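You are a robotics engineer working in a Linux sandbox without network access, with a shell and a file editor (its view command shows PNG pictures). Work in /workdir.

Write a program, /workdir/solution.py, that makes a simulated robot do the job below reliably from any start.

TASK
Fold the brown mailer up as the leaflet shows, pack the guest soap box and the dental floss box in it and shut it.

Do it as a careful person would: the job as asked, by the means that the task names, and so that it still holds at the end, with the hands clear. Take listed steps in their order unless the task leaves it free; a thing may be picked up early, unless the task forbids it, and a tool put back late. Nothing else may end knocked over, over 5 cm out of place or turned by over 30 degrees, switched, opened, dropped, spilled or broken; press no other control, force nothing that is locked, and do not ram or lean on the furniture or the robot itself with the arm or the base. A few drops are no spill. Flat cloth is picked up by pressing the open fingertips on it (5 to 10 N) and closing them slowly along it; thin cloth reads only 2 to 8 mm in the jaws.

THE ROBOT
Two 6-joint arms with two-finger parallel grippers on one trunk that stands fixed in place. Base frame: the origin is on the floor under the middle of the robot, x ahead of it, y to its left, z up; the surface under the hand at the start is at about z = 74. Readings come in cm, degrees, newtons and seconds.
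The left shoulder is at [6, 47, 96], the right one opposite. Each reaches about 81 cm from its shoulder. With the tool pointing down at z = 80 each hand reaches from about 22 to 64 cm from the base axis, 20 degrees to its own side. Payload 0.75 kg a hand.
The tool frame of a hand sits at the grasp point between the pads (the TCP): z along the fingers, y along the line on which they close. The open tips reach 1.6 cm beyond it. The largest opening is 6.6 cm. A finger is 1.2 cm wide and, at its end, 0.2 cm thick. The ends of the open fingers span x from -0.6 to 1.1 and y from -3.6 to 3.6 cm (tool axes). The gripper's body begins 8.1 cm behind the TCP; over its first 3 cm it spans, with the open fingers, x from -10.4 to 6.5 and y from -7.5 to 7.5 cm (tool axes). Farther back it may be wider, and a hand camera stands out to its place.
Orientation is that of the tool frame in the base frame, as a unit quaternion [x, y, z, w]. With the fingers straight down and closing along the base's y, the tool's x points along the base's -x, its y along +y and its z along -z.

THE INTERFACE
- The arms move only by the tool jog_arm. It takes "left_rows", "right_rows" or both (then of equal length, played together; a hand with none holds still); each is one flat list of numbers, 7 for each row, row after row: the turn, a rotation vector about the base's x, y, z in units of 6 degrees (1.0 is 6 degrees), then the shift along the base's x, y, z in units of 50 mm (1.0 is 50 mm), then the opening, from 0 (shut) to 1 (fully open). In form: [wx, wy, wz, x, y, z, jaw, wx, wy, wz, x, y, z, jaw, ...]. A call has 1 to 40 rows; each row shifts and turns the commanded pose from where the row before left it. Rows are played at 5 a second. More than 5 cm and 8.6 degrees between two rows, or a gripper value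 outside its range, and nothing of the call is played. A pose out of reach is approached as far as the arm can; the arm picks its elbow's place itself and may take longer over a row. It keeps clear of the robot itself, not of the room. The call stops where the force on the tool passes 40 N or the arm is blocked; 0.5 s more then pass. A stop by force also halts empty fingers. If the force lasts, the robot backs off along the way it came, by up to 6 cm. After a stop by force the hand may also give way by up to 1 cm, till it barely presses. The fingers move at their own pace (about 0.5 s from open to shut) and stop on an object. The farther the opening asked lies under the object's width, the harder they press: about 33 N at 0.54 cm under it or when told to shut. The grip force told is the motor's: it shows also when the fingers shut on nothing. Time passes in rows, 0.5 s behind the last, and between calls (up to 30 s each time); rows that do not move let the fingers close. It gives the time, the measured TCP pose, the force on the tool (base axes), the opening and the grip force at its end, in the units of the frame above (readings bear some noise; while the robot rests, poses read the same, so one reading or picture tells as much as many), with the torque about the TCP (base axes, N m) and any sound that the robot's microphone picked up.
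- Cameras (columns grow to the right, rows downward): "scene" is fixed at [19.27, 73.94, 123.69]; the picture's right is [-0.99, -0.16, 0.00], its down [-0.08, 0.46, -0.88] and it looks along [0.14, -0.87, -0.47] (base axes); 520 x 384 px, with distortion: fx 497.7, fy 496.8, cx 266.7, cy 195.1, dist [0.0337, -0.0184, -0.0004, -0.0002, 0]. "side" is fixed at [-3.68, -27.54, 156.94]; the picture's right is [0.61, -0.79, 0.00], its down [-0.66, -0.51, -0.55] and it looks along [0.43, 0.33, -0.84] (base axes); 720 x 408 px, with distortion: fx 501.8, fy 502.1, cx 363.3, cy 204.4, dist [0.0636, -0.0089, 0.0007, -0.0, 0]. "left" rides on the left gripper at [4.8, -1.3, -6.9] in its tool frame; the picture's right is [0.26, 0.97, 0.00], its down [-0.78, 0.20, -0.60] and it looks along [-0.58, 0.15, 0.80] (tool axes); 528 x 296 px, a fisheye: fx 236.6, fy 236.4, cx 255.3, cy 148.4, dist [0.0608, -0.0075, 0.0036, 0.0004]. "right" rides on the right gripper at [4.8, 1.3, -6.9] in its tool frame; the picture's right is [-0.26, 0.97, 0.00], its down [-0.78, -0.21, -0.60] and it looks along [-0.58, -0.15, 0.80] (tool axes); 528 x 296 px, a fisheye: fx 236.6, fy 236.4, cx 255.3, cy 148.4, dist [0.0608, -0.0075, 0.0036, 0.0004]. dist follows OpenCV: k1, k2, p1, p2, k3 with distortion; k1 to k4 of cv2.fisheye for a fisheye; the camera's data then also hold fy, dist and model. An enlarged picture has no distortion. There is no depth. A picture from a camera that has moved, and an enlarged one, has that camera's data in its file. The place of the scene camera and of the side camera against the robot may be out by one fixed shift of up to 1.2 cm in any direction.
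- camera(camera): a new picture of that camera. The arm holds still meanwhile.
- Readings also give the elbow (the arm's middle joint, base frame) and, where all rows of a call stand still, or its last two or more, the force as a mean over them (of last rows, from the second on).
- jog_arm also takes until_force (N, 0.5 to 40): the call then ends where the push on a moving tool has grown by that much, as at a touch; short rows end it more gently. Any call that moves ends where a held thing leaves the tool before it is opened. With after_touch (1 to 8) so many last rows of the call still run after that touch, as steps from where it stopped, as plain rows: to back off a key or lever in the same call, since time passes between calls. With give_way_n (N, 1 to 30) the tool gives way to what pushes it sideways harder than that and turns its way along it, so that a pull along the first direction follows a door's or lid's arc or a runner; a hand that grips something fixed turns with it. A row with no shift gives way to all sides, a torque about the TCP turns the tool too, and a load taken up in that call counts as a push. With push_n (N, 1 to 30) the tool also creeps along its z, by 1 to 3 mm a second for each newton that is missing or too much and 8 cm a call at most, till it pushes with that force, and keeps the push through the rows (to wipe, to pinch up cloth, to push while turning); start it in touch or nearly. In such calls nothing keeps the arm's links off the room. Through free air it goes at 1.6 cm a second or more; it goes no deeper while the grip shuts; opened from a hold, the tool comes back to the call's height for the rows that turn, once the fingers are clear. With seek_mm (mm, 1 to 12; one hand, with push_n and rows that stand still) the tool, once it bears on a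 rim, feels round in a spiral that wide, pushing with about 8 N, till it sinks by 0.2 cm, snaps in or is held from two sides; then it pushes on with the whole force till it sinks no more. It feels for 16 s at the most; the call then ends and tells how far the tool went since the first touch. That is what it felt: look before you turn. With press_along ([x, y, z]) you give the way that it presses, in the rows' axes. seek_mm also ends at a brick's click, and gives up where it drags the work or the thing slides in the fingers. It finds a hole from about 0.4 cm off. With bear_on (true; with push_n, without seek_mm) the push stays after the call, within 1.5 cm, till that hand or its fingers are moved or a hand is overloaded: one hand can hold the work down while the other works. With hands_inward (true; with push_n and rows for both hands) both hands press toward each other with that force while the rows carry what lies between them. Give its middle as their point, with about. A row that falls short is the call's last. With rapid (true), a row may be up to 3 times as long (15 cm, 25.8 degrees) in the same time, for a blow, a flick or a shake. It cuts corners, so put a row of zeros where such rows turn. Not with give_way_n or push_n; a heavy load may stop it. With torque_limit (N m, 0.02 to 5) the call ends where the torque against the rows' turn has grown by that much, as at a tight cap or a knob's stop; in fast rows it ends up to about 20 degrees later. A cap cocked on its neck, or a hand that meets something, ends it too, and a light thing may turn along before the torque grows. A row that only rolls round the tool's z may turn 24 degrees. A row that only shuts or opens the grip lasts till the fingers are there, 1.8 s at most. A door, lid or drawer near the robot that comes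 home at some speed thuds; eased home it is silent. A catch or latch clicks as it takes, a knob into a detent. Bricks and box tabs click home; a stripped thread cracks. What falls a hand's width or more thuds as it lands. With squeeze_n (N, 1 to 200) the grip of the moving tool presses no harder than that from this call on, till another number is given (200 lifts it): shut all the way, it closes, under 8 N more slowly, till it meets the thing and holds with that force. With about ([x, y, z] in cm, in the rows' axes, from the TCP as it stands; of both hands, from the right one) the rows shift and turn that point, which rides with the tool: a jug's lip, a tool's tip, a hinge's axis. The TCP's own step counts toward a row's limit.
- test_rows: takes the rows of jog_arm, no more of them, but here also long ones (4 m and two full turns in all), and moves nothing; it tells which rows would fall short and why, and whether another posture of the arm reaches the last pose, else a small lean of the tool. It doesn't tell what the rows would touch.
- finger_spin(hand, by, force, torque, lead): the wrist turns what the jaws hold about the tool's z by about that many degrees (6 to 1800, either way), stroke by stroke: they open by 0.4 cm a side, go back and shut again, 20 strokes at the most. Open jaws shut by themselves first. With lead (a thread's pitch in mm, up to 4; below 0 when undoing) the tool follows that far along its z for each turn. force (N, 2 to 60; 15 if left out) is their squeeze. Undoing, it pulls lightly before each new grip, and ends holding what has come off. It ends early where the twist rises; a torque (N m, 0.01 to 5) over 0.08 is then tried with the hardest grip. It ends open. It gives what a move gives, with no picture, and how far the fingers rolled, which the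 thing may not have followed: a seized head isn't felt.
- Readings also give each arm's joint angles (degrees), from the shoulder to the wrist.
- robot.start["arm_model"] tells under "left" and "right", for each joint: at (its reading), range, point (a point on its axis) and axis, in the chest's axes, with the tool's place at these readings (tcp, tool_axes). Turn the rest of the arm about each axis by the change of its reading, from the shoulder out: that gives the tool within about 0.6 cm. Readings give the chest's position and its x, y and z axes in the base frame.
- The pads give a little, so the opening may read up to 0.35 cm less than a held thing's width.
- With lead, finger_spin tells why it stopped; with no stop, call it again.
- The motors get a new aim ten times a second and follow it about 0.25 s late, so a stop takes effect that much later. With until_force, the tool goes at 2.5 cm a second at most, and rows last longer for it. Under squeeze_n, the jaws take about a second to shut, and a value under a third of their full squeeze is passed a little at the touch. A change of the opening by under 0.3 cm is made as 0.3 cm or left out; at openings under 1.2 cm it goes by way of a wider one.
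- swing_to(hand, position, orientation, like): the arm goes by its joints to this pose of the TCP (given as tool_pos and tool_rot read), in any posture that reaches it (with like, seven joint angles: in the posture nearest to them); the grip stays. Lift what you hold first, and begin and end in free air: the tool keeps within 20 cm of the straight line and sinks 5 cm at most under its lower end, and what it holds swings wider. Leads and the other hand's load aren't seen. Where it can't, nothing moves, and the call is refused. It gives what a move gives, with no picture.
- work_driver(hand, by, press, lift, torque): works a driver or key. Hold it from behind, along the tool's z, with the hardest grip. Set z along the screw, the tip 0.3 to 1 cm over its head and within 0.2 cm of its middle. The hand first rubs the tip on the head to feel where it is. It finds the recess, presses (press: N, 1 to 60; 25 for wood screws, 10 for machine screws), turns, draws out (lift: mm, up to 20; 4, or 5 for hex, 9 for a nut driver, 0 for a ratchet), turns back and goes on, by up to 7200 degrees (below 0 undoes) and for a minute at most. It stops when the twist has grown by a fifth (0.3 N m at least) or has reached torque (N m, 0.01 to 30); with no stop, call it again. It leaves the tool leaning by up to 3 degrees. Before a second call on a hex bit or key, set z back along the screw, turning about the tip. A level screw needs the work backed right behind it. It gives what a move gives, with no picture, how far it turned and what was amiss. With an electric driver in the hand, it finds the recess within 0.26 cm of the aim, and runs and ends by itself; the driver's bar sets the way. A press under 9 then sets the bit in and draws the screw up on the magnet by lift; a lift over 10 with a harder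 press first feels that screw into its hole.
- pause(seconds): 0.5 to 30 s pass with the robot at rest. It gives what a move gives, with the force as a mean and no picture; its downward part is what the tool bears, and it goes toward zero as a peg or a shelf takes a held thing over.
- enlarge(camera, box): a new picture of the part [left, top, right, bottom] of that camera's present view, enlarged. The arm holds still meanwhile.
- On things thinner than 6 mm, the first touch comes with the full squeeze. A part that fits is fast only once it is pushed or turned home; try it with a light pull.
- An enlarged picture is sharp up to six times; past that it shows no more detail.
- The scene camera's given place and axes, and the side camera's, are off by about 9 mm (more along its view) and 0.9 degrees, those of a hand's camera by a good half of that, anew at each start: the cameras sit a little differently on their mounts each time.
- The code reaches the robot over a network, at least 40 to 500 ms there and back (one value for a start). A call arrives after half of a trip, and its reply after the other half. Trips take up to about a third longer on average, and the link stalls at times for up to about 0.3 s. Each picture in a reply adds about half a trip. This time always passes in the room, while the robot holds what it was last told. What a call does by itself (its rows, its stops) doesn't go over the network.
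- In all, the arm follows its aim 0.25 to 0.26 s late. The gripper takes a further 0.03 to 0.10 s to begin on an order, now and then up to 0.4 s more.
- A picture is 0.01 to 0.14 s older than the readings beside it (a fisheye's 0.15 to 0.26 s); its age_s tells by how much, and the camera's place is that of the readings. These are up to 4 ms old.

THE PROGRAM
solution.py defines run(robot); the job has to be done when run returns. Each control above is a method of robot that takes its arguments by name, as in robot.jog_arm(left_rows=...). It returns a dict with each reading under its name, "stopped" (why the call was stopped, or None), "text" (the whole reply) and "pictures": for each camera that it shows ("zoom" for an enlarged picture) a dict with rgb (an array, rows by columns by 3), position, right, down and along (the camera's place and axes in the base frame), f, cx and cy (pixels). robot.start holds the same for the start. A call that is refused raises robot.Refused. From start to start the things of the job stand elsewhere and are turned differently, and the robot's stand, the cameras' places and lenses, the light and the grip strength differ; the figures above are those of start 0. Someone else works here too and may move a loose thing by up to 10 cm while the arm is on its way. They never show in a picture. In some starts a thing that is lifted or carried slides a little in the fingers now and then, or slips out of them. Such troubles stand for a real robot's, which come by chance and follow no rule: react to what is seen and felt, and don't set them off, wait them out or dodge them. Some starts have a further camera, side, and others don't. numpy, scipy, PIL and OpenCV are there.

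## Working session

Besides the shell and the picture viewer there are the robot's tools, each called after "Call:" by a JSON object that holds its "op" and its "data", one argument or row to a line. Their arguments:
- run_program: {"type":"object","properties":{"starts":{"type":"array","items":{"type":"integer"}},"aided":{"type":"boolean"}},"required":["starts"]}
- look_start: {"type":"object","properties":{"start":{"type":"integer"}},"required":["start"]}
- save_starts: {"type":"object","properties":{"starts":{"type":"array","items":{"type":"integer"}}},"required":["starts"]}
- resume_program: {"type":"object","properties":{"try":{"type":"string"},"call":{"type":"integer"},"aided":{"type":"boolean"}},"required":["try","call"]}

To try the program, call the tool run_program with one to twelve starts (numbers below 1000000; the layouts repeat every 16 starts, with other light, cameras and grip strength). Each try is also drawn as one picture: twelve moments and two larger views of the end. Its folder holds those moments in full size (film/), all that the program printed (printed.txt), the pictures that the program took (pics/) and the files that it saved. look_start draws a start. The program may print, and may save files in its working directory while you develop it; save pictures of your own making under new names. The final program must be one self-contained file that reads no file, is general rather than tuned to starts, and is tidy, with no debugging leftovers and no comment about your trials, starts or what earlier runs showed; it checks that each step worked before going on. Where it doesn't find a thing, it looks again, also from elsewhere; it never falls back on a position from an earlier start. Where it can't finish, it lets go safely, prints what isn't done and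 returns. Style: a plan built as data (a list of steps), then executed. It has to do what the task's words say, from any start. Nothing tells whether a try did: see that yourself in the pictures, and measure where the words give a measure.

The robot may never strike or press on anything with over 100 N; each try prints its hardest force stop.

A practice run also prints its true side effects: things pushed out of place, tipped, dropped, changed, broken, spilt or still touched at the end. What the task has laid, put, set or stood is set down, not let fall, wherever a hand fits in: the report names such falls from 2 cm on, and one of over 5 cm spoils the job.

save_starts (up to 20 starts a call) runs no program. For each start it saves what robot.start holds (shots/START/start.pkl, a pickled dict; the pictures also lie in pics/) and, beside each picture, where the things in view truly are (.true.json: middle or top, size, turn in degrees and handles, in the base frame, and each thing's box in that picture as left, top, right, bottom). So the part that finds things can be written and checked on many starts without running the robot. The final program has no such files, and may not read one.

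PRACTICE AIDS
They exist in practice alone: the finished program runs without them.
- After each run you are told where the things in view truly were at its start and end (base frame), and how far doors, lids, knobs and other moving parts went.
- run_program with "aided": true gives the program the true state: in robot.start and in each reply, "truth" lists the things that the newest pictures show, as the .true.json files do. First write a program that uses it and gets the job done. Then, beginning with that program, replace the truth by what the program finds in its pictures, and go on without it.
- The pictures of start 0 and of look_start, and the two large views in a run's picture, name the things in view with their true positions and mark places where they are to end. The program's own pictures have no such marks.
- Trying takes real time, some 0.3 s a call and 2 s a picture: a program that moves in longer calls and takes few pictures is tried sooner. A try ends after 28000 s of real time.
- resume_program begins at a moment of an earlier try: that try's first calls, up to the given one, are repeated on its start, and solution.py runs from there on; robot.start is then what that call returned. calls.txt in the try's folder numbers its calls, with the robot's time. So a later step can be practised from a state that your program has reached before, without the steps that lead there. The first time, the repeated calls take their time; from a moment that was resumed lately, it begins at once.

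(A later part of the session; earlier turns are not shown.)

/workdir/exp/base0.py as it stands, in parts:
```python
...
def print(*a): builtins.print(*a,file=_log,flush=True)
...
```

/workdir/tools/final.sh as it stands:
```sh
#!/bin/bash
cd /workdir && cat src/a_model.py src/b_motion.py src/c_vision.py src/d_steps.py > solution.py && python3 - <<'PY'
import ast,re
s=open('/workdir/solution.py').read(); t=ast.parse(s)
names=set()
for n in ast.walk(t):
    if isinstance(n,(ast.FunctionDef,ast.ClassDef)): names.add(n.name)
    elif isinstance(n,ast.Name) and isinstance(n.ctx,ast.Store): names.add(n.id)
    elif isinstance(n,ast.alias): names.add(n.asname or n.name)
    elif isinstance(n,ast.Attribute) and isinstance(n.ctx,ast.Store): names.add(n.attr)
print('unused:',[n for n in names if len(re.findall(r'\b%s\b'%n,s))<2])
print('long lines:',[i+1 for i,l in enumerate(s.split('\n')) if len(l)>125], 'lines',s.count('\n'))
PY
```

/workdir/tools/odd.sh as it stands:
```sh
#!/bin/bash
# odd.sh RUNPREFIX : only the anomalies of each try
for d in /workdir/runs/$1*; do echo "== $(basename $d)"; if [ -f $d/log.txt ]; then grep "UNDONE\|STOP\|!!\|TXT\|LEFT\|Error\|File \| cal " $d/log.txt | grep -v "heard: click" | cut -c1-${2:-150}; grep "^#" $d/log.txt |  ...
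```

View /workdir/runs/103_start108/film.png

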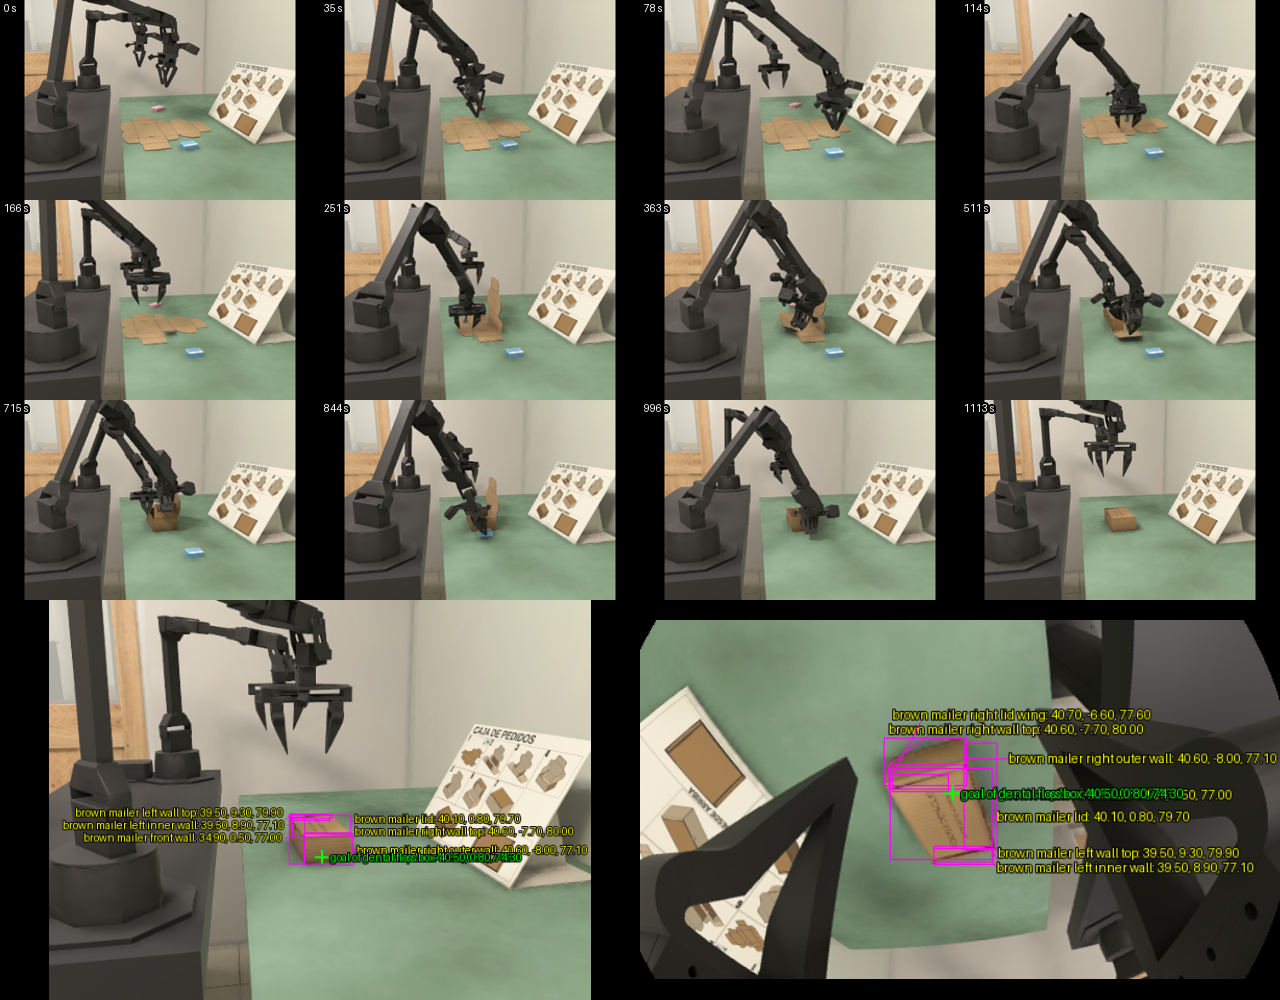

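Call:
{"op": "run_program", "data": {
  "starts": [110,111,112,113,114,131,116]
}}

```text
start 110: the program ran to its end; ended at 1139 s after 535 calls; force stops 0; side effects: none; picture: runs/104_start110/film.png
truly, at the start (base frame, cm): brown mailer middle [36.5, -8.7, 74.1], turned -126.0 degrees; guest soap box middle [43.9, 28.7, 74.9], turned -54.0 degrees; brown mailer inside top [36.8, -8.9, 74.3], turned -126.0 degrees; dental floss box middle [46.5, -39.4, 74.8], turned 6.0 degrees; brown mailer right lid wing middle [43.7, -26.0, 74.1], turned to 0.0 degrees (shut 90.0, open 0.0); brown mailer right back ear middle [36.6, -22.0, 74.1], turned to 0.0 degrees (shut 90.0, open 0.0); brown mailer lid middle [49.4, -18.0, 74.1], turned to -0.0 degrees (shut 90.0, open 0.0); brown mailer back wall middle [43.0, -13.4, 74.1], turned to -0.0 degrees (shut 90.0, open 0.0); brown mailer left front ear middle [36.4, 4.7, 74.1], turned to -0.0 degrees (shut 90.0, open 0.0); brown mailer right outer wall middle [29.6, -18.2, 74.1], turned to -0.0 degrees (shut 90.0, open 0.0); brown mailer right wall top middle [27.7, -20.8, 74.1], turned to -0.0 degrees (shut 90.0, open 0.0); brown mailer left outer wall middle [43.4, 0.9, 74.1], turned to -0.0 degrees (shut 90.0, open 0.0); brown mailer tuck flap middle [55.5, -22.4, 74.1], turned to -0.0 degrees (shut 90.0, open 0.0); brown mailer left wall top middle [45.2, 3.5, 74.1], turned to -0.0 degrees (shut 90.0, open 0.0); brown mailer front wall middle [30.0, -4.0, 74.1], turned to 0.0 degrees (shut 90.0, open 0.0); brown mailer right inner wall middle [25.9, -23.4, 74.1], turned to -0.0 degrees (shut 90.0, open 0.0)
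truly, at the end (base frame, cm): brown mailer middle [41.3, -0.1, 74.2], turned -95.0 degrees; guest soap box middle [41.8, 2.9, 75.2], turned 174.0 degrees; brown mailer inside top [41.7, -0.2, 74.3], turned -95.0 degrees; dental floss box middle [41.5, -2.7, 75.2], turned 175.0 degrees; brown mailer left wall top middle [42.1, 8.3, 79.9], turned to 94.2 degrees (shut 90.0, open 0.0); brown mailer right wall top middle [40.5, -8.6, 79.9], turned to 94.8 degrees (shut 90.0, open 0.0); brown mailer left front ear middle [39.1, 8.6, 76.9], turned to 89.4 degrees (shut 90.0, open 0.0); brown mailer right front ear middle [37.6, -8.3, 76.9], turned to 89.4 degrees (shut 90.0, open 0.0); brown mailer left outer wall middle [42.1, 8.7, 77.1], turned to 89.5 degrees (shut 90.0, open 0.0); brown mailer right outer wall middle [40.5, -9.0, 77.1], turned to 89.5 degrees (shut 90.0, open 0.0); brown mailer left lid wing middle [42.1, 7.2, 77.6], turned to 98.5 degrees (shut 90.0, open 0.0); brown mailer left inner wall middle [42.0, 8.0, 77.1], turned to 85.0 degrees (shut 90.0, open 0.0); brown mailer right lid wing middle [40.7, -7.6, 77.6], turned to 96.2 degrees (shut 90.0, open 0.0); brown mailer right inner wall middle [40.5, -8.2, 77.1], turned to 84.4 degrees (shut 90.0, open 0.0); brown mailer right back ear middle [43.3, -8.9, 76.9], turned to 89.5 degrees (shut 90.0, open 0.0); brown mailer left back ear middle [44.9, 8.1, 76.9], turned to 89.5 degrees (shut 90.0, open 0.0)
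truly, parts that move: brown mailer right lid wing turns from 90 (shut) to 0 (open) degrees: 0 at the start, 0 to 164.5 on the way, 96.2 at the end; brown mailer right back ear turns from 90 (shut) to 0 (open) degrees: 0 at the start, -35.6 to 152.5 on the way, 89.5 at the end; brown mailer lid turns from 90 (shut) to 0 (open) degrees: -0 at the start, -1 to 91.5 on the way, 91.5 at the end; brown mailer back wall turns from 90 (shut) to 0 (open) degrees: -0 at the start, -0 to 91 on the way, 90.7 at the end; brown mailer left front ear turns from 90 (shut) to 0 (open) degrees: -0 at the start, -36.2 to 148 on the way, 89.4 at the end; brown mailer right outer wall turns from 90 (shut) to 0 (open) degrees: -0 at the start, -0 to 90.4 on the way, 89.5 at the end; brown mailer right wall top turns from 90 (shut) to 0 (open) degrees: -0 at the start, -0 to 98.1 on the way, 94.8 at the end; brown mailer left outer wall turns from 90 (shut) to 0 (open) degrees: -0 at the start, -0 to 90.5 on the way, 89.5 at the end
The mailer is packed and shut.

start 111: the program ran to its end; ended at 1036 s after 533 calls; force stops 0; side effects: none; picture: runs/104_start111/film.png
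truly, at the start (base frame, cm): brown mailer middle [37.5, -8.0, 74.1], turned -113.0 degrees; guest soap box middle [44.5, 18.0, 74.9], turned -41.0 degrees; brown mailer inside top [37.9, -8.1, 74.3], turned -113.0 degrees; dental floss box middle [40.9, -38.6, 74.8], turned 140.0 degrees; brown mailer left front ear middle [34.4, 5.0, 74.1], turned to -0.0 degrees (shut 90.0, open 0.0); brown mailer left outer wall middle [42.1, 2.9, 74.1], turned to -0.0 degrees (shut 90.0, open 0.0); brown mailer left wall top middle [43.3, 5.8, 74.1], turned to -0.0 degrees (shut 90.0, open 0.0); brown mailer left inner wall middle [44.6, 8.7, 74.1], turned to -0.0 degrees (shut 90.0, open 0.0); brown mailer front wall middle [30.1, -4.8, 74.1], turned to 0.0 degrees (shut 90.0, open 0.0); brown mailer left back ear middle [49.0, -1.1, 74.1], turned to 0.0 degrees (shut 90.0, open 0.0); brown mailer right lid wing middle [48.4, -23.2, 74.1], turned to 0.0 degrees (shut 90.0, open 0.0); brown mailer back wall middle [44.9, -11.1, 74.1], turned to -0.0 degrees (shut 90.0, open 0.0); brown mailer right back ear middle [40.6, -20.9, 74.1], turned to 0.0 degrees (shut 90.0, open 0.0); brown mailer right inner wall middle [30.5, -24.7, 74.1], turned to -0.0 degrees (shut 90.0, open 0.0); brown mailer right front ear middle [26.1, -14.8, 74.1], turned to -0.0 degrees (shut 90.0, open 0.0); brown mailer right wall top middle [31.7, -21.8, 74.1], turned to -0.0 degrees (shut 90.0, open 0.0)
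truly, at the end (base frame, cm): brown mailer middle [40.8, 0.2, 74.1], turned -89.0 degrees; guest soap box middle [41.3, 3.1, 75.2], turned -179.0 degrees; brown mailer inside top [41.2, 0.2, 74.3], turned -89.0 degrees; dental floss box middle [41.6, -2.5, 75.1], turned 1.0 degrees; brown mailer left wall top middle [40.6, 8.7, 79.9], turned to 94.3 degrees (shut 90.0, open 0.0); brown mailer right wall top middle [40.9, -8.3, 79.9], turned to 94.5 degrees (shut 90.0, open 0.0); brown mailer left front ear middle [37.7, 8.7, 76.9], turned to 89.4 degrees (shut 90.0, open 0.0); brown mailer left outer wall middle [40.6, 9.1, 77.1], turned to 89.5 degrees (shut 90.0, open 0.0); brown mailer left lid wing middle [40.8, 7.7, 77.6], turned to 97.2 degrees (shut 90.0, open 0.0); brown mailer right front ear middle [38.0, -8.4, 76.9], turned to 89.4 degrees (shut 90.0, open 0.0); brown mailer left inner wall middle [40.6, 8.4, 77.1], turned to 85.0 degrees (shut 90.0, open 0.0); brown mailer right outer wall middle [41.0, -8.6, 77.1], turned to 89.5 degrees (shut 90.0, open 0.0); brown mailer right lid wing middle [41.0, -7.2, 77.6], turned to 98.2 degrees (shut 90.0, open 0.0); brown mailer right inner wall middle [40.9, -7.9, 77.1], turned to 84.8 degrees (shut 90.0, open 0.0); brown mailer left back ear middle [43.5, 8.8, 76.9], turned to 89.5 degrees (shut 90.0, open 0.0); brown mailer right back ear middle [43.8, -8.2, 76.9], turned to 89.5 degrees (shut 90.0, open 0.0)
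truly, parts that move: brown mailer left front ear turns from 90 (shut) to 0 (open) degrees: -0 at the start, -38.5 to 146.2 on the way, 89.4 at the end; brown mailer left outer wall turns from 90 (shut) to 0 (open) degrees: -0 at the start, -0 to 90.4 on the way, 89.5 at the end; brown mailer left wall top turns from 90 (shut) to 0 (open) degrees: -0 at the start, -0 to 97.9 on the way, 94.3 at the end; brown mailer left inner wall turns from 90 (shut) to 0 (open) degrees: -0 at the start, -0 to 96.5 on the way, 85 at the end; brown mailer front wall turns from 90 (shut) to 0 (open) degrees: 0 at the start, 0 to 150.8 on the way, 89.3 at the end; brown mailer left back ear turns from 90 (shut) to 0 (open) degrees: 0 at the start, -37.7 to 145.9 on the way, 89.5 at the end; brown mailer right lid wing turns from 90 (shut) to 0 (open) degrees: 0 at the start, 0 to 165.7 on the way, 98.2 at the end; brown mailer back wall turns from 90 (shut) to 0 (open) degrees: -0 at the start, -0 to 91.3 on the way, 91.1 at the end
The mailer is packed and shut.

start 112: the program ran to its end; ended at 1040 s after 557 calls; force stops 0; side effects: none; picture: runs/104_start112/film.png
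truly, at the start (base frame, cm): brown mailer middle [27.7, 3.2, 74.1], turned -115.0 degrees; guest soap box middle [43.0, 25.8, 74.9], turned -31.0 degrees; brown mailer inside top [28.0, 3.1, 74.3], turned -115.0 degrees; dental floss box middle [35.5, -22.6, 74.8], turned -135.0 degrees; brown mailer left inner wall middle [35.3, 19.7, 74.1], turned to -0.0 degrees (shut 90.0, open 0.0); brown mailer left wall top middle [34.0, 16.8, 74.1], turned to -0.0 degrees (shut 90.0, open 0.0); brown mailer left outer wall middle [32.6, 13.9, 74.1], turned to -0.0 degrees (shut 90.0, open 0.0); brown mailer left front ear middle [25.0, 16.3, 74.1], turned to -0.0 degrees (shut 90.0, open 0.0); brown mailer left back ear middle [39.4, 9.6, 74.1], turned to 0.0 degrees (shut 90.0, open 0.0); brown mailer left lid wing middle [46.3, 5.4, 74.1], turned to 0.0 degrees (shut 90.0, open 0.0); brown mailer front wall middle [20.4, 6.6, 74.1], turned to 0.0 degrees (shut 90.0, open 0.0); brown mailer back wall middle [35.0, -0.2, 74.1], turned to -0.0 degrees (shut 90.0, open 0.0); brown mailer right back ear middle [30.3, -9.8, 74.1], turned to 0.0 degrees (shut 90.0, open 0.0); brown mailer right lid wing middle [38.0, -12.4, 74.1], turned to 0.0 degrees (shut 90.0, open 0.0); brown mailer right outer wall middle [22.7, -7.4, 74.1], turned to -0.0 degrees (shut 90.0, open 0.0); brown mailer right wall top middle [21.4, -10.4, 74.1], turned to -0.0 degrees (shut 90.0, open 0.0)
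truly, at the end (base frame, cm): brown mailer middle [40.3, 0.7, 74.1], turned -86.0 degrees; guest soap box middle [40.5, 3.6, 75.2], turned -177.0 degrees; brown mailer inside top [40.7, 0.8, 74.3], turned -86.0 degrees; dental floss box middle [40.8, -2.0, 75.1], turned 4.0 degrees; brown mailer left wall top middle [39.7, 9.2, 79.9], turned to 94.3 degrees (shut 90.0, open 0.0); brown mailer right wall top middle [40.8, -7.8, 79.9], turned to 94.4 degrees (shut 90.0, open 0.0); brown mailer left front ear middle [36.8, 9.0, 76.9], turned to 89.4 degrees (shut 90.0, open 0.0); brown mailer left outer wall middle [39.7, 9.6, 77.1], turned to 89.5 degrees (shut 90.0, open 0.0); brown mailer left lid wing middle [39.9, 8.2, 77.6], turned to 95.4 degrees (shut 90.0, open 0.0); brown mailer left inner wall middle [39.8, 8.9, 77.1], turned to 85.0 degrees (shut 90.0, open 0.0); brown mailer right front ear middle [37.9, -7.9, 76.9], turned to 89.4 degrees (shut 90.0, open 0.0); brown mailer right outer wall middle [40.8, -8.1, 77.1], turned to 89.5 degrees (shut 90.0, open 0.0); brown mailer left back ear middle [42.6, 9.4, 76.9], turned to 89.5 degrees (shut 90.0, open 0.0); brown mailer right lid wing middle [40.9, -6.7, 77.6], turned to 96.6 degrees (shut 90.0, open 0.0); brown mailer right inner wall middle [40.8, -7.4, 77.1], turned to 84.8 degrees (shut 90.0, open 0.0); brown mailer right back ear middle [43.7, -7.6, 76.9], turned to 89.5 degrees (shut 90.0, open 0.0)
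truly, parts that move: brown mailer left inner wall turns from 90 (shut) to 0 (open) degrees: -0 at the start, -0 to 99 on the way, 85 at the end; brown mailer left wall top turns from 90 (shut) to 0 (open) degrees: -0 at the start, -0 to 97.2 on the way, 94.3 at the end; brown mailer left outer wall turns from 90 (shut) to 0 (open) degrees: -0 at the start, -0 to 90.4 on the way, 89.5 at the end; brown mailer left front ear turns from 90 (shut) to 0 (open) degrees: -0 at the start, -35.9 to 148.3 on the way, 89.4 at the end; brown mailer left back ear turns from 90 (shut) to 0 (open) degrees: 0 at the start, -34.1 to 147.7 on the way, 89.5 at the end; brown mailer left lid wing turns from 90 (shut) to 0 (open) degrees: 0 at the start, 0 to 167.3 on the way, 95.4 at the end; brown mailer front wall turns from 90 (shut) to 0 (open) degrees: 0 at the start, 0 to 149.8 on the way, 89.3 at the end; brown mailer back wall turns from 90 (shut) to 0 (open) degrees: -0 at the start, -0 to 91.1 on the way, 90.8 at the end
The mailer is packed and shut.

start 113: the program ran to its end; ended at 994 s after 536 calls; force stops 0; side effects: none; picture: runs/104_start113/film.png
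truly, at the start (base frame, cm): brown mailer middle [32.8, 1.0, 74.1], turned -114.0 degrees; guest soap box middle [45.8, 35.8, 74.9], turned 141.0 degrees; brown mailer inside top [33.2, 0.8, 74.3], turned -114.0 degrees; dental floss box middle [29.4, -27.3, 74.8], turned 27.0 degrees; brown mailer right lid wing middle [43.3, -14.5, 74.1], turned to 0.0 degrees (shut 90.0, open 0.0); brown mailer right back ear middle [35.5, -12.1, 74.1], turned to 0.0 degrees (shut 90.0, open 0.0); brown mailer lid middle [47.3, -5.6, 74.1], turned to -0.0 degrees (shut 90.0, open 0.0); brown mailer back wall middle [40.1, -2.3, 74.1], turned to -0.0 degrees (shut 90.0, open 0.0); brown mailer right outer wall middle [27.9, -9.7, 74.1], turned to -0.0 degrees (shut 90.0, open 0.0); brown mailer right wall top middle [26.6, -12.6, 74.1], turned to -0.0 degrees (shut 90.0, open 0.0); brown mailer right inner wall middle [25.3, -15.5, 74.1], turned to -0.0 degrees (shut 90.0, open 0.0); brown mailer tuck flap middle [54.1, -8.7, 74.1], turned to -0.0 degrees (shut 90.0, open 0.0); brown mailer left inner wall middle [40.3, 17.5, 74.1], turned to -0.0 degrees (shut 90.0, open 0.0); brown mailer right front ear middle [21.1, -5.5, 74.1], turned to -0.0 degrees (shut 90.0, open 0.0); brown mailer left lid wing middle [51.4, 3.3, 74.1], turned to 0.0 degrees (shut 90.0, open 0.0); brown mailer left wall top middle [39.0, 14.6, 74.1], turned to -0.0 degrees (shut 90.0, open 0.0)
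truly, at the end (base frame, cm): brown mailer middle [40.4, 0.1, 74.1], turned -85.0 degrees; guest soap box middle [40.8, 2.9, 75.2], turned 6.0 degrees; brown mailer inside top [40.8, 0.1, 74.3], turned -85.0 degrees; brown mailer left wall top middle [39.7, 8.6, 79.9], turned to 94.5 degrees (shut 90.0, open 0.0); brown mailer right wall top middle [41.2, -8.4, 79.9], turned to 94.1 degrees (shut 90.0, open 0.0); brown mailer left front ear middle [36.7, 8.3, 76.9], turned to 89.4 degrees (shut 90.0, open 0.0); brown mailer left outer wall middle [39.6, 8.9, 77.1], turned to 89.5 degrees (shut 90.0, open 0.0); brown mailer right front ear middle [38.3, -8.7, 76.9], turned to 89.4 degrees (shut 90.0, open 0.0); brown mailer left lid wing middle [39.9, 7.6, 77.6], turned to 94.2 degrees (shut 90.0, open 0.0); brown mailer left inner wall middle [39.7, 8.2, 77.1], turned to 84.8 degrees (shut 90.0, open 0.0); brown mailer right outer wall middle [41.3, -8.7, 77.1], turned to 89.5 degrees (shut 90.0, open 0.0); brown mailer right lid wing middle [41.2, -7.3, 77.6], turned to 96.8 degrees (shut 90.0, open 0.0); brown mailer left back ear middle [42.5, 8.8, 76.9], turned to 89.5 degrees (shut 90.0, open 0.0); brown mailer right inner wall middle [41.2, -8.0, 77.1], turned to 85.2 degrees (shut 90.0, open 0.0); brown mailer right back ear middle [44.1, -8.1, 76.9], turned to 89.5 degrees (shut 90.0, open 0.0); brown mailer lid middle [40.5, 0.1, 79.7], turned to 91.5 degrees (shut 90.0, open 0.0)
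truly, parts that move: brown mailer right lid wing turns from 90 (shut) to 0 (open) degrees: 0 at the start, 0 to 165.2 on the way, 96.8 at the end; brown mailer right back ear turns from 90 (shut) to 0 (open) degrees: 0 at the start, -36.4 to 145.7 on the way, 89.5 at the end; brown mailer lid turns from 90 (shut) to 0 (open) degrees: -0 at the start, -1.2 to 91.5 on the way, 91.5 at the end; brown mailer back wall turns from 90 (shut) to 0 (open) degrees: -0 at the start, -0 to 91.2 on the way, 91.1 at the end; brown mailer right outer wall turns from 90 (shut) to 0 (open) degrees: -0 at the start, -0 to 90.5 on the way, 89.5 at the end; brown mailer right wall top turns from 90 (shut) to 0 (open) degrees: -0 at the start, -0 to 98.1 on the way, 94.1 at the end; brown mailer right inner wall turns from 90 (shut) to 0 (open) degrees: -0 at the start, -0 to 97.1 on the way, 85.2 at the end; brown mailer tuck flap turns from 90 (shut) to 0 (open) degrees: -0 at the start, -0 to 123.4 on the way, 88.1 at the end
The mailer is packed and shut.

start 114: the program ran to its end; ended at 1089 s after 540 calls; force stops 0; side effects: none; picture: runs/104_start114/film.png
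truly, at the start (base frame, cm): brown mailer middle [34.9, -9.3, 74.1], turned -129.0 degrees; guest soap box middle [39.8, 27.1, 74.9], turned 152.0 degrees; brown mailer inside top [35.2, -9.6, 74.3], turned -129.0 degrees; dental floss box middle [32.8, -36.1, 74.8], turned 81.0 degrees; brown mailer right lid wing middle [41.0, -27.0, 74.1], turned to 0.0 degrees (shut 90.0, open 0.0); brown mailer left front ear middle [35.6, 4.0, 74.1], turned to -0.0 degrees (shut 90.0, open 0.0); brown mailer lid middle [47.2, -19.4, 74.1], turned to -0.0 degrees (shut 90.0, open 0.0); brown mailer tuck flap middle [53.0, -24.2, 74.1], turned to -0.0 degrees (shut 90.0, open 0.0); brown mailer left outer wall middle [42.3, -0.2, 74.1], turned to -0.0 degrees (shut 90.0, open 0.0); brown mailer right back ear middle [34.2, -22.6, 74.1], turned to 0.0 degrees (shut 90.0, open 0.0); brown mailer left wall top middle [44.4, 2.3, 74.1], turned to -0.0 degrees (shut 90.0, open 0.0); brown mailer front wall middle [28.7, -4.2, 74.1], turned to 0.0 degrees (shut 90.0, open 0.0); brown mailer left inner wall middle [46.4, 4.7, 74.1], turned to -0.0 degrees (shut 90.0, open 0.0); brown mailer back wall middle [41.1, -14.4, 74.1], turned to -0.0 degrees (shut 90.0, open 0.0); brown mailer left back ear middle [47.8, -6.0, 74.1], turned to 0.0 degrees (shut 90.0, open 0.0); brown mailer right outer wall middle [27.4, -18.4, 74.1], turned to -0.0 degrees (shut 90.0, open 0.0)
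truly, at the end (base frame, cm): brown mailer middle [39.8, -0.1, 74.1], turned -86.0 degrees; guest soap box middle [40.2, 2.6, 75.2], turned 4.0 degrees; brown mailer inside top [40.2, -0.1, 74.3], turned -86.0 degrees; dental floss box middle [40.6, -2.9, 75.1], turned -177.0 degrees; brown mailer left wall top middle [39.3, 8.4, 79.9], turned to 94.5 degrees (shut 90.0, open 0.0); brown mailer right wall top middle [40.4, -8.6, 79.9], turned to 94.5 degrees (shut 90.0, open 0.0); brown mailer left outer wall middle [39.3, 8.7, 77.1], turned to 89.5 degrees (shut 90.0, open 0.0); brown mailer right front ear middle [37.4, -8.8, 76.9], turned to 89.4 degrees (shut 90.0, open 0.0); brown mailer left front ear middle [36.4, 8.2, 76.9], turned to 89.4 degrees (shut 90.0, open 0.0); brown mailer left lid wing middle [39.5, 7.4, 77.6], turned to 95.0 degrees (shut 90.0, open 0.0); brown mailer right outer wall middle [40.4, -9.0, 77.1], turned to 89.5 degrees (shut 90.0, open 0.0); brown mailer left inner wall middle [39.3, 8.0, 77.1], turned to 84.8 degrees (shut 90.0, open 0.0); brown mailer right lid wing middle [40.4, -7.6, 77.6], turned to 96.9 degrees (shut 90.0, open 0.0); brown mailer right inner wall middle [40.3, -8.2, 77.1], turned to 84.8 degrees (shut 90.0, open 0.0); brown mailer left back ear middle [42.1, 8.5, 76.9], turned to 89.5 degrees (shut 90.0, open 0.0); brown mailer right back ear middle [43.2, -8.4, 76.9], turned to 89.5 degrees (shut 90.0, open 0.0)
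truly, parts that move: brown mailer right lid wing turns from 90 (shut) to 0 (open) degrees: 0 at the start, 0 to 164 on the way, 96.9 at the end; brown mailer left front ear turns from 90 (shut) to 0 (open) degrees: -0 at the start, -37.6 to 147.6 on the way, 89.4 at the end; brown mailer lid turns from 90 (shut) to 0 (open) degrees: -0 at the start, -1.3 to 91.5 on the way, 91.5 at the end; brown mailer tuck flap turns from 90 (shut) to 0 (open) degrees: -0 at the start, -0 to 121.7 on the way, 88.1 at the end; brown mailer left outer wall turns from 90 (shut) to 0 (open) degrees: -0 at the start, -0 to 90.4 on the way, 89.5 at the end; brown mailer right back ear turns from 90 (shut) to 0 (open) degrees: 0 at the start, -35.5 to 147.9 on the way, 89.5 at the end; brown mailer left wall top turns from 90 (shut) to 0 (open) degrees: -0 at the start, -0 to 99 on the way, 94.5 at the end; brown mailer front wall turns from 90 (shut) to 0 (open) degrees: 0 at the start, 0 to 150.5 on the way, 89.3 at the end
The mailer is packed and shut.

start 131: the program ran to its end; ended at 1174 s after 596 calls; force stops 0; side effects: none; picture: runs/104_start131/film.png
truly, at the start (base frame, cm): brown mailer middle [43.6, 0.8, 74.1], turned -157.0 degrees; guest soap box middle [67.2, 34.4, 74.9], turned 73.0 degrees; brown mailer inside top [43.8, 0.5, 74.3], turned -157.0 degrees; dental floss box middle [26.8, -19.9, 74.8], turned -71.0 degrees; brown mailer right inner wall middle [26.9, -6.2, 74.1], turned to -0.0 degrees (shut 90.0, open 0.0); brown mailer right wall top middle [29.8, -5.0, 74.1], turned to -0.0 degrees (shut 90.0, open 0.0); brown mailer right outer wall middle [32.8, -3.7, 74.1], turned to -0.0 degrees (shut 90.0, open 0.0);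 brown mailer right back ear middle [36.8, -10.6, 74.1], turned to 0.0 degrees (shut 90.0, open 0.0); brown mailer right front ear middle [30.7, 3.9, 74.1], turned to -0.0 degrees (shut 90.0, open 0.0); brown mailer right lid wing middle [40.8, -17.7, 74.1], turned to 0.0 degrees (shut 90.0, open 0.0); brown mailer back wall middle [46.8, -6.6, 74.1], turned to -0.0 degrees (shut 90.0, open 0.0); brown mailer front wall middle [40.5, 8.2, 74.1], turned to 0.0 degrees (shut 90.0, open 0.0); brown mailer lid middle [49.8, -13.8, 74.1], turned to -0.0 degrees (shut 90.0, open 0.0); brown mailer tuck flap middle [52.8, -20.8, 74.1], turned to -0.0 degrees (shut 90.0, open 0.0); brown mailer left back ear middle [56.6, -2.3, 74.1], turned to 0.0 degrees (shut 90.0, open 0.0); brown mailer left outer wall middle [54.5, 5.4, 74.1], turned to -0.0 degrees (shut 90.0, open 0.0)
truly, at the end (base frame, cm): brown mailer middle [42.5, -2.3, 74.1], turned -87.0 degrees; guest soap box middle [42.6, 0.7, 75.2], turned 3.0 degrees; brown mailer inside top [42.9, -2.2, 74.3], turned -87.0 degrees; dental floss box middle [43.1, -4.9, 75.1], turned 3.0 degrees; brown mailer right wall top middle [43.0, -10.8, 79.9], turned to 94.2 degrees (shut 90.0, open 0.0); brown mailer right front ear middle [40.1, -10.9, 76.9], turned to 89.4 degrees (shut 90.0, open 0.0); brown mailer right outer wall middle [43.0, -11.1, 77.1], turned to 89.5 degrees (shut 90.0, open 0.0); brown mailer right lid wing middle [43.0, -9.7, 77.6], turned to 95.1 degrees (shut 90.0, open 0.0); brown mailer right inner wall middle [43.0, -10.4, 77.1], turned to 85.0 degrees (shut 90.0, open 0.0); brown mailer left wall top middle [42.0, 6.3, 79.9], turned to 94.3 degrees (shut 90.0, open 0.0); brown mailer right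 back ear middle [45.8, -10.6, 76.9], turned to 89.5 degrees (shut 90.0, open 0.0); brown mailer left front ear middle [39.1, 6.1, 76.9], turned to 89.4 degrees (shut 90.0, open 0.0); brown mailer left outer wall middle [42.0, 6.6, 77.1], turned to 89.5 degrees (shut 90.0, open 0.0); brown mailer lid middle [42.5, -2.2, 79.7], turned to 91.5 degrees (shut 90.0, open 0.0); brown mailer left inner wall middle [42.0, 5.9, 77.1], turned to 85.0 degrees (shut 90.0, open 0.0); brown mailer left lid wing middle [42.2, 5.2, 77.6], turned to 96.7 degrees (shut 90.0, open 0.0)
truly, parts that move: brown mailer right inner wall turns from 90 (shut) to 0 (open) degrees: -0 at the start, -0 to 99.3 on the way, 85 at the end; brown mailer right wall top turns from 90 (shut) to 0 (open) degrees: -0 at the start, -0 to 98.8 on the way, 94.2 at the end; brown mailer right outer wall turns from 90 (shut) to 0 (open) degrees: -0 at the start, -0 to 90.4 on the way, 89.5 at the end; brown mailer right back ear turns from 90 (shut) to 0 (open) degrees: 0 at the start, -35.5 to 146.1 on the way, 89.5 at the end; brown mailer right front ear turns from 90 (shut) to 0 (open) degrees: -0 at the start, -37.9 to 146.6 on the way, 89.4 at the end; brown mailer right lid wing turns from 90 (shut) to 0 (open) degrees: 0 at the start, 0 to 164.4 on the way, 95.1 at the end; brown mailer back wall turns from 90 (shut) to 0 (open) degrees: -0 at the start, -0 to 91.3 on the way, 91.2 at the end; brown mailer front wall turns from 90 (shut) to 0 (open) degrees: 0 at the start, 0 to 150.5 on the way, 89.3 at the end
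The mailer is packed and shut.

start 116: the program ran to its end; ended at 1040 s after 517 calls; force stops 0; side effects: none; picture: runs/104_start116/film.png
truly, at the start (base frame, cm): brown mailer middle [28.0, -10.1, 74.1], turned -110.0 degrees; guest soap box middle [40.8, 23.8, 74.9], turned 154.0 degrees; brown mailer inside top [28.3, -10.2, 74.3], turned -110.0 degrees; dental floss box middle [49.5, -33.3, 74.8], turned -31.0 degrees; brown mailer left wall top middle [33.1, 4.0, 74.1], turned to -0.0 degrees (shut 90.0, open 0.0); brown mailer left inner wall middle [34.2, 6.9, 74.1], turned to -0.0 degrees (shut 90.0, open 0.0); brown mailer left outer wall middle [32.0, 0.9, 74.1], turned to -0.0 degrees (shut 90.0, open 0.0); brown mailer left back ear middle [39.1, -2.7, 74.1], turned to 0.0 degrees (shut 90.0, open 0.0); brown mailer left front ear middle [24.2, 2.7, 74.1], turned to -0.0 degrees (shut 90.0, open 0.0); brown mailer right lid wing middle [39.6, -24.8, 74.1], turned to 0.0 degrees (shut 90.0, open 0.0); brown mailer tuck flap middle [50.0, -18.2, 74.1], turned to -0.0 degrees (shut 90.0, open 0.0); brown mailer left lid wing middle [46.3, -6.4, 74.1], turned to 0.0 degrees (shut 90.0, open 0.0); brown mailer lid middle [42.9, -15.6, 74.1], turned to -0.0 degrees (shut 90.0, open 0.0); brown mailer back wall middle [35.5, -12.9, 74.1], turned to -0.0 degrees (shut 90.0, open 0.0); brown mailer right back ear middle [31.7, -22.9, 74.1], turned to 0.0 degrees (shut 90.0, open 0.0); brown mailer front wall middle [20.4, -7.3, 74.1], turned to 0.0 degrees (shut 90.0, open 0.0)
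truly, at the end (base frame, cm): brown mailer middle [40.1, -0.4, 74.1], turned -85.0 degrees; guest soap box middle [40.2, 2.6, 75.2], turned 5.0 degrees; brown mailer inside top [40.5, -0.3, 74.3], turned -85.0 degrees; dental floss box middle [41.0, -3.7, 75.1], turned -175.0 degrees; brown mailer left wall top middle [39.3, 8.1, 79.9], turned to 94.2 degrees (shut 90.0, open 0.0); brown mailer right wall top middle [40.9, -8.9, 79.9], turned to 94.4 degrees (shut 90.0, open 0.0); brown mailer left front ear middle [36.4, 7.8, 76.9], turned to 89.4 degrees (shut 90.0, open 0.0); brown mailer left outer wall middle [39.3, 8.4, 77.1], turned to 89.5 degrees (shut 90.0, open 0.0); brown mailer right front ear middle [38.0, -9.1, 76.9], turned to 89.4 degrees (shut 90.0, open 0.0); brown mailer left lid wing middle [39.6, 7.0, 77.6], turned to 96.9 degrees (shut 90.0, open 0.0); brown mailer left inner wall middle [39.4, 7.7, 77.1], turned to 85.1 degrees (shut 90.0, open 0.0); brown mailer right outer wall middle [41.0, -9.2, 77.1], turned to 89.5 degrees (shut 90.0, open 0.0); brown mailer right lid wing middle [41.0, -7.9, 77.6], turned to 93.8 degrees (shut 90.0, open 0.0); brown mailer right inner wall middle [40.9, -8.5, 77.1], turned to 84.8 degrees (shut 90.0, open 0.0); brown mailer left back ear middle [42.2, 8.4, 76.9], turned to 89.5 degrees (shut 90.0, open 0.0); brown mailer right back ear middle [43.8, -8.6, 76.9], turned to 89.5 degrees (shut 90.0, open 0.0)
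truly, parts that move: brown mailer left wall top turns from 90 (shut) to 0 (open) degrees: -0 at the start, -0 to 97.9 on the way, 94.2 at the end; brown mailer left inner wall turns from 90 (shut) to 0 (open) degrees: -0 at the start, -0 to 98.6 on the way, 85.1 at the end; brown mailer left outer wall turns from 90 (shut) to 0 (open) degrees: -0 at the start, -0 to 90.5 on the way, 89.5 at the end; brown mailer left back ear turns from 90 (shut) to 0 (open) degrees: 0 at the start, -35.5 to 149.2 on the way, 89.5 at the end; brown mailer left front ear turns from 90 (shut) to 0 (open) degrees: -0 at the start, -36.7 to 149.7 on the way, 89.4 at the end; brown mailer right lid wing turns from 90 (shut) to 0 (open) degrees: 0 at the start, 0 to 165.4 on the way, 93.8 at the end; brown mailer tuck flap turns from 90 (shut) to 0 (open) degrees: -0 at the start, -0 to 119.3 on the way, 88.1 at the end; brown mailer left lid wing turns from 90 (shut) to 0 (open) degrees: 0 at the start, 0 to 163.9 on the way, 96.9 at the end
The mailer is packed and shut.
```

```bash
cd /workdir && cmp <(cat src/[a-d]_*.py) solution.py && cp solution.py keep/solution_104.py && tools/odd.sh 104; grep -n camera runs/104_start113/calls.txt | awk '{print $1,$2}' | tr '\n' ' ' | tail -c 1100; echo; ls runs/104_start113/pics/*.png | tail -62 | xargs -n1 basename | tr '\n' ' '
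```

```text
== 104_start110
The mailer is packed and shut.
== 104_start111
The mailer is packed and shut.
== 104_start112
The mailer is packed and shut.
== 104_start113
The mailer is packed and shut.
== 104_start114
The mailer is packed and shut.
== 104_start116
The mailer is packed and shut.
== 104_start131
The mailer is packed and shut.
3 241.6 172:172 252.1 173:173 252.1 181:181 280.0 182:182 280.1 186:186 284.7 187:187 284.7 196:196 314.1 197:197 314.2 207:207 350.3 208:208 350.4 218:218 361.9 219:219 361.9 228:228 386.4 229:229 386.5 238:238 410.4 239:239 410.4 249:249 431.9 250:250 432.0 259:259 451.6 260:260 451.7 269:269 464.7 270:270 464.8 280:280 490.0 281:281 490.1 290:290 513.5 291:291 513.6 301:301 535.0 302:302 535.3 310:310 553.7 311:311 553.8 321:321 570.9 322:322 571.0 330:330 589.8 331:331 589.9 339:339 615.7 340:340 615.8 349:349 635.4 350:350 635.5 359:359 655.6 360:360 655.7 369:369 682.8 370:370 682.9 374:374 691.9 375:375 692.0 378:378 695.8 381:381 698.9 385:385 702.0 390:390 714.8 398:398 726.9 401:401 732.0 402:402 732.0 405:405 735.9 408:408 738.7 412:412 742.0 418:418 757.0 427:427 769.5 430:430 774.5 431:431 774.6 438:438 784.1 439:439 784.2 449:449 807.7 450:450 807.8 458:458 828.2 459:459 828.3 468:468 851.3 469:469 851.4 478:478 865.6 479:479 865.6 488:488 889.5 489:489 889.5 499:499 913.6 500:500 913.9 510:510 939.1 511:511 939.2 523:523 967.3 524:524 967.4 532:532 988.0 533:533 988.1 
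289_left.png 290_right.png 300_left.png 301_right.png 311_left.png 312_right.png 323_left.png 324_right.png 333_left.png 334_right.png 345_left.png 346_right.png 355_left.png 356_right.png 366_left.png 367_right.png 376_left.png 377_right.png 386_left.png 387_right.png 396_left.png 397_right.png 407_left.png 408_right.png 418_left.png 419_right.png 423_left.png 424_right.png 427_left.png 430_left.png 434_left.png 439_left.png 448_left.png 451_left.png 452_right.png 455_right.png 458_right.png 462_right.png 469_right.png 478_right.png 481_left.png 482_right.png 489_left.png 490_right.png 501_left.png 502_right.png 510_left.png 511_right.png 521_left.png 522_right.png 531_left.png 532_right.png 542_left.png 543_right.png 553_left.png 554_right.png 565_left.png 566_right.png 578_left.png 579_right.png 588_left.png 589_right.png 
```

View /workdir/runs/104_start113/film.png

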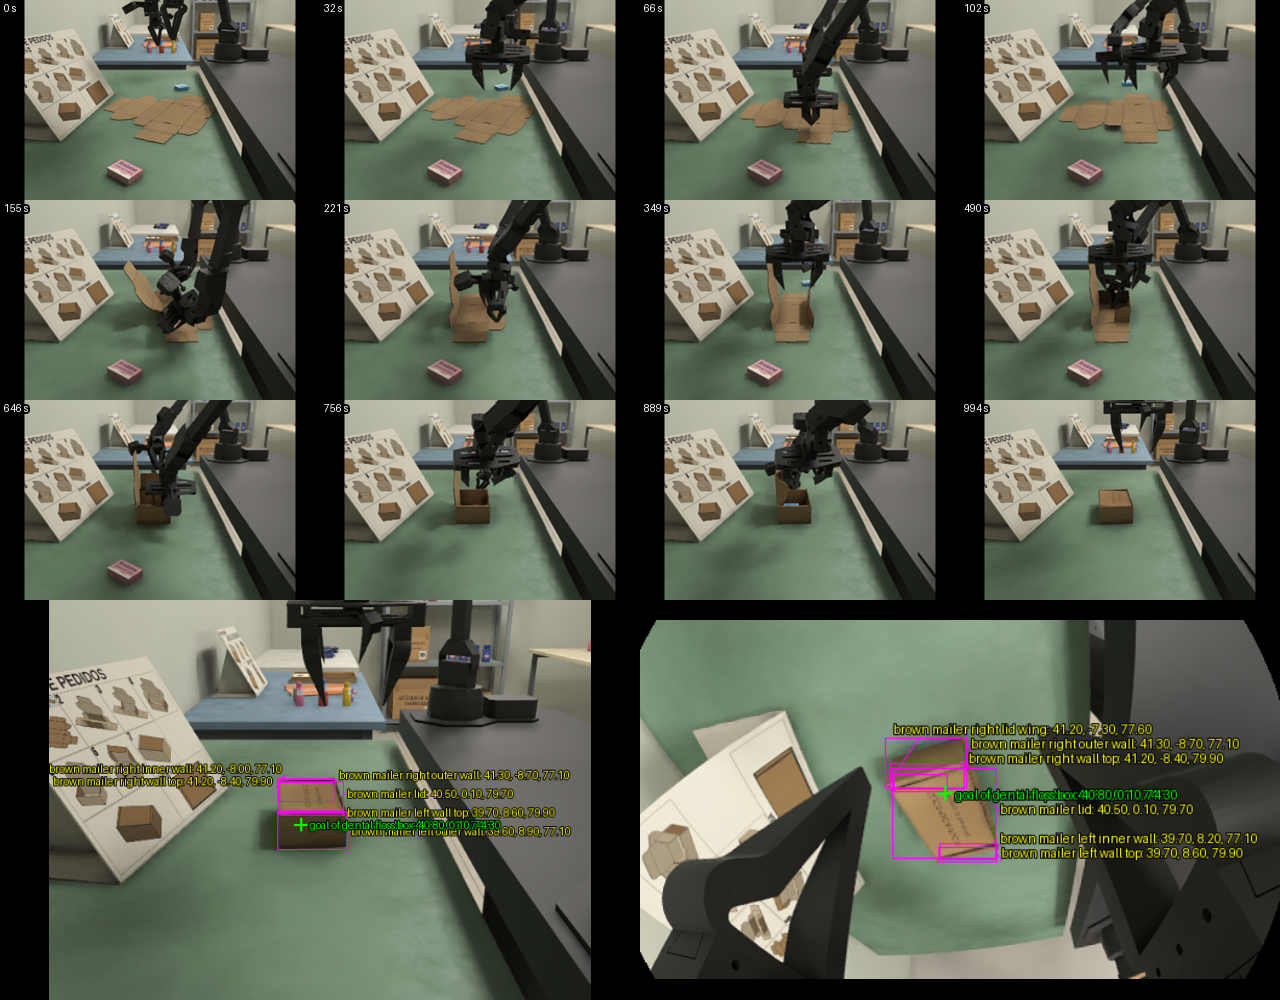

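```bash
cd /workdir && grep camera runs/103_start108/calls.txt | tail -14 | tr '\n' ';'; cat > solution.py <<'EOF'
def run(robot):
    for camera in ('left', 'right', 'scene'):
        t = robot.camera(camera=camera).get('truth') or []
        for x in (t['things'] if isinstance(t, dict) else t):
            if 'mailer' not in x['name'] or x['name'] == 'brown mailer':
                print(camera, x['name'], x['centre'])
EOF
python3 - <<'EOF'
L=[l.split() for l in open('/workdir/runs/103_start108/calls.txt') if 'camera' in l]
print([(l[0],l[1]) for l in L[-12:]])
EOF
```

```text
460 953.2 s camera;461 953.6 s camera;469 968.8 s camera;470 969.2 s camera;479 995.8 s camera;480 996.2 s camera;489 1021.5 s camera;490 1021.9 s camera;500 1049.4 s camera;501 1049.8 s camera;514 1081.8 s camera;515 1082.1 s camera;523 1105.2 s camera;524 1105.6 s camera;[('469', '968.8'), ('470', '969.2'), ('479', '995.8'), ('480', '996.2'), ('489', '1021.5'), ('490', '1021.9'), ('500', '1049.4'), ('501', '1049.8'), ('514', '1081.8'), ('515', '1082.1'), ('523', '1105.2'), ('524', '1105.6')]
```

Call:
{"op": "resume_program", "data": {
  "try": "103_start108",
  "call": 490,
  "aided": true
}}

```text
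start 108: the program ran to its end; ended at 1023 s after 3 calls; force stops 0; side effects: order box right roll is still touched; picture: runs/105_start108/film.png
truly, at the start (base frame, cm): brown mailer middle [34.1, -6.1, 74.1], turned -87.0 degrees; guest soap box middle [43.4, 26.5, 74.9], turned -142.0 degrees; brown mailer inside top [34.5, -6.0, 74.3], turned -87.0 degrees; dental floss box middle [46.2, -27.0, 74.8], turned 13.0 degrees; brown mailer right wall top middle [34.9, -21.0, 74.1], turned to -0.0 degrees (shut 90.0, open 0.0); brown mailer right inner wall middle [35.1, -24.2, 74.1], turned to -0.0 degrees (shut 90.0, open 0.0); brown mailer right outer wall middle [34.7, -17.8, 74.1], turned to -0.0 degrees (shut 90.0, open 0.0); brown mailer right back ear middle [42.6, -16.3, 74.1], turned to 0.0 degrees (shut 90.0, open 0.0); brown mailer right front ear middle [26.8, -17.2, 74.1], turned to -0.0 degrees (shut 90.0, open 0.0); brown mailer right lid wing middle [50.6, -14.9, 74.1], turned to 0.0 degrees (shut 90.0, open 0.0); brown mailer left inner wall middle [33.0, 12.0, 74.1], turned to -0.0 degrees (shut 90.0, open 0.0); brown mailer left wall top middle [33.2, 8.9, 74.1], turned to -0.0 degrees (shut 90.0, open 0.0); brown mailer left outer wall middle [33.4, 5.7, 74.1], turned to -0.0 degrees (shut 90.0, open 0.0); brown mailer back wall middle [42.1, -5.6, 74.1], turned to -0.0 degrees (shut 90.0, open 0.0); brown mailer left front ear middle [25.6, 4.2, 74.1], turned to -0.0 degrees (shut 90.0, open 0.0); brown mailer left back ear middle [41.4, 5.1, 74.1], turned to 0.0 degrees (shut 90.0, open 0.0)
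truly, at the end (base frame, cm): brown mailer middle [40.5, 0.9, 74.1], turned -88.0 degrees; guest soap box middle [40.8, 3.9, 75.2], turned 2.0 degrees; brown mailer inside top [40.9, 0.9, 74.3], turned -88.0 degrees; dental floss box middle [41.2, -2.0, 75.1], turned -177.0 degrees; brown mailer right wall top middle [40.8, -7.6, 80.0], turned to 89.2 degrees (shut 90.0, open 0.0); brown mailer right outer wall middle [40.8, -7.9, 77.1], turned to 90.0 degrees (shut 90.0, open 0.0); brown mailer right inner wall middle [40.8, -7.2, 77.1], turned to 90.0 degrees (shut 90.0, open 0.0); brown mailer right front ear middle [37.9, -7.7, 76.9], turned to 89.5 degrees (shut 90.0, open 0.0); brown mailer right back ear middle [43.7, -7.5, 76.9], turned to 89.5 degrees (shut 90.0, open 0.0); brown mailer right lid wing middle [44.0, -6.4, 85.0], turned to 97.2 degrees (shut 90.0, open 0.0); brown mailer front wall middle [35.4, 0.7, 77.0], turned to 89.9 degrees (shut 90.0, open 0.0); brown mailer back wall middle [45.7, 1.1, 77.1], turned to 89.7 degrees (shut 90.0, open 0.0); brown mailer lid middle [45.8, 1.1, 84.9], turned to -1.1 degrees (shut 90.0, open 0.0); brown mailer left lid wing middle [43.5, 8.4, 85.0], turned to 97.0 degrees (shut 90.0, open 0.0); brown mailer tuck flap middle [43.7, 1.0, 91.1], turned to 63.4 degrees (shut 90.0, open 0.0); brown mailer left wall top middle [40.3, 9.4, 79.9], turned to 94.5 degrees (shut 90.0, open 0.0)
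truly, parts that move: brown mailer right wall top turns from 90 (shut) to 0 (open) degrees: -0 at the start, -0.1 to 98.1 on the way, 89.2 at the end; brown mailer right inner wall turns from 90 (shut) to 0 (open) degrees: -0 at the start, -0 to 98.7 on the way, 90 at the end; brown mailer right outer wall turns from 90 (shut) to 0 (open) degrees: -0 at the start, -0 to 90 on the way, 90 at the end; brown mailer right back ear turns from 90 (shut) to 0 (open) degrees: 0 at the start, -36.8 to 146.8 on the way, 89.5 at the end; brown mailer right front ear turns from 90 (shut) to 0 (open) degrees: -0 at the start, -37 to 148.9 on the way, 89.5 at the end; brown mailer right lid wing turns from 90 (shut) to 0 (open) degrees: 0 at the start, 0 to 165 on the way, 97.2 at the end; brown mailer left inner wall turns from 90 (shut) to 0 (open) degrees: -0 at the start, -0 to 98.6 on the way, 84.8 at the end; brown mailer left wall top turns from 90 (shut) to 0 (open) degrees: -0 at the start, -0 to 98.2 on the way, 94.5 at the end
left brown mailer [40.5, 0.9, 74.1]
left guest soap box [40.8, 3.9, 75.2]
left dental floss box [41.2, -2.0, 75.1]
right brown mailer [40.5, 0.9, 74.1]
right guest soap box [40.8, 3.9, 75.2]
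right dental floss box [41.2, -2.0, 75.1]
scene brown mailer [40.5, 0.9, 74.1]
scene guest soap box [40.8, 3.9, 75.2]
scene dental floss box [41.2, -2.0, 75.1]
```

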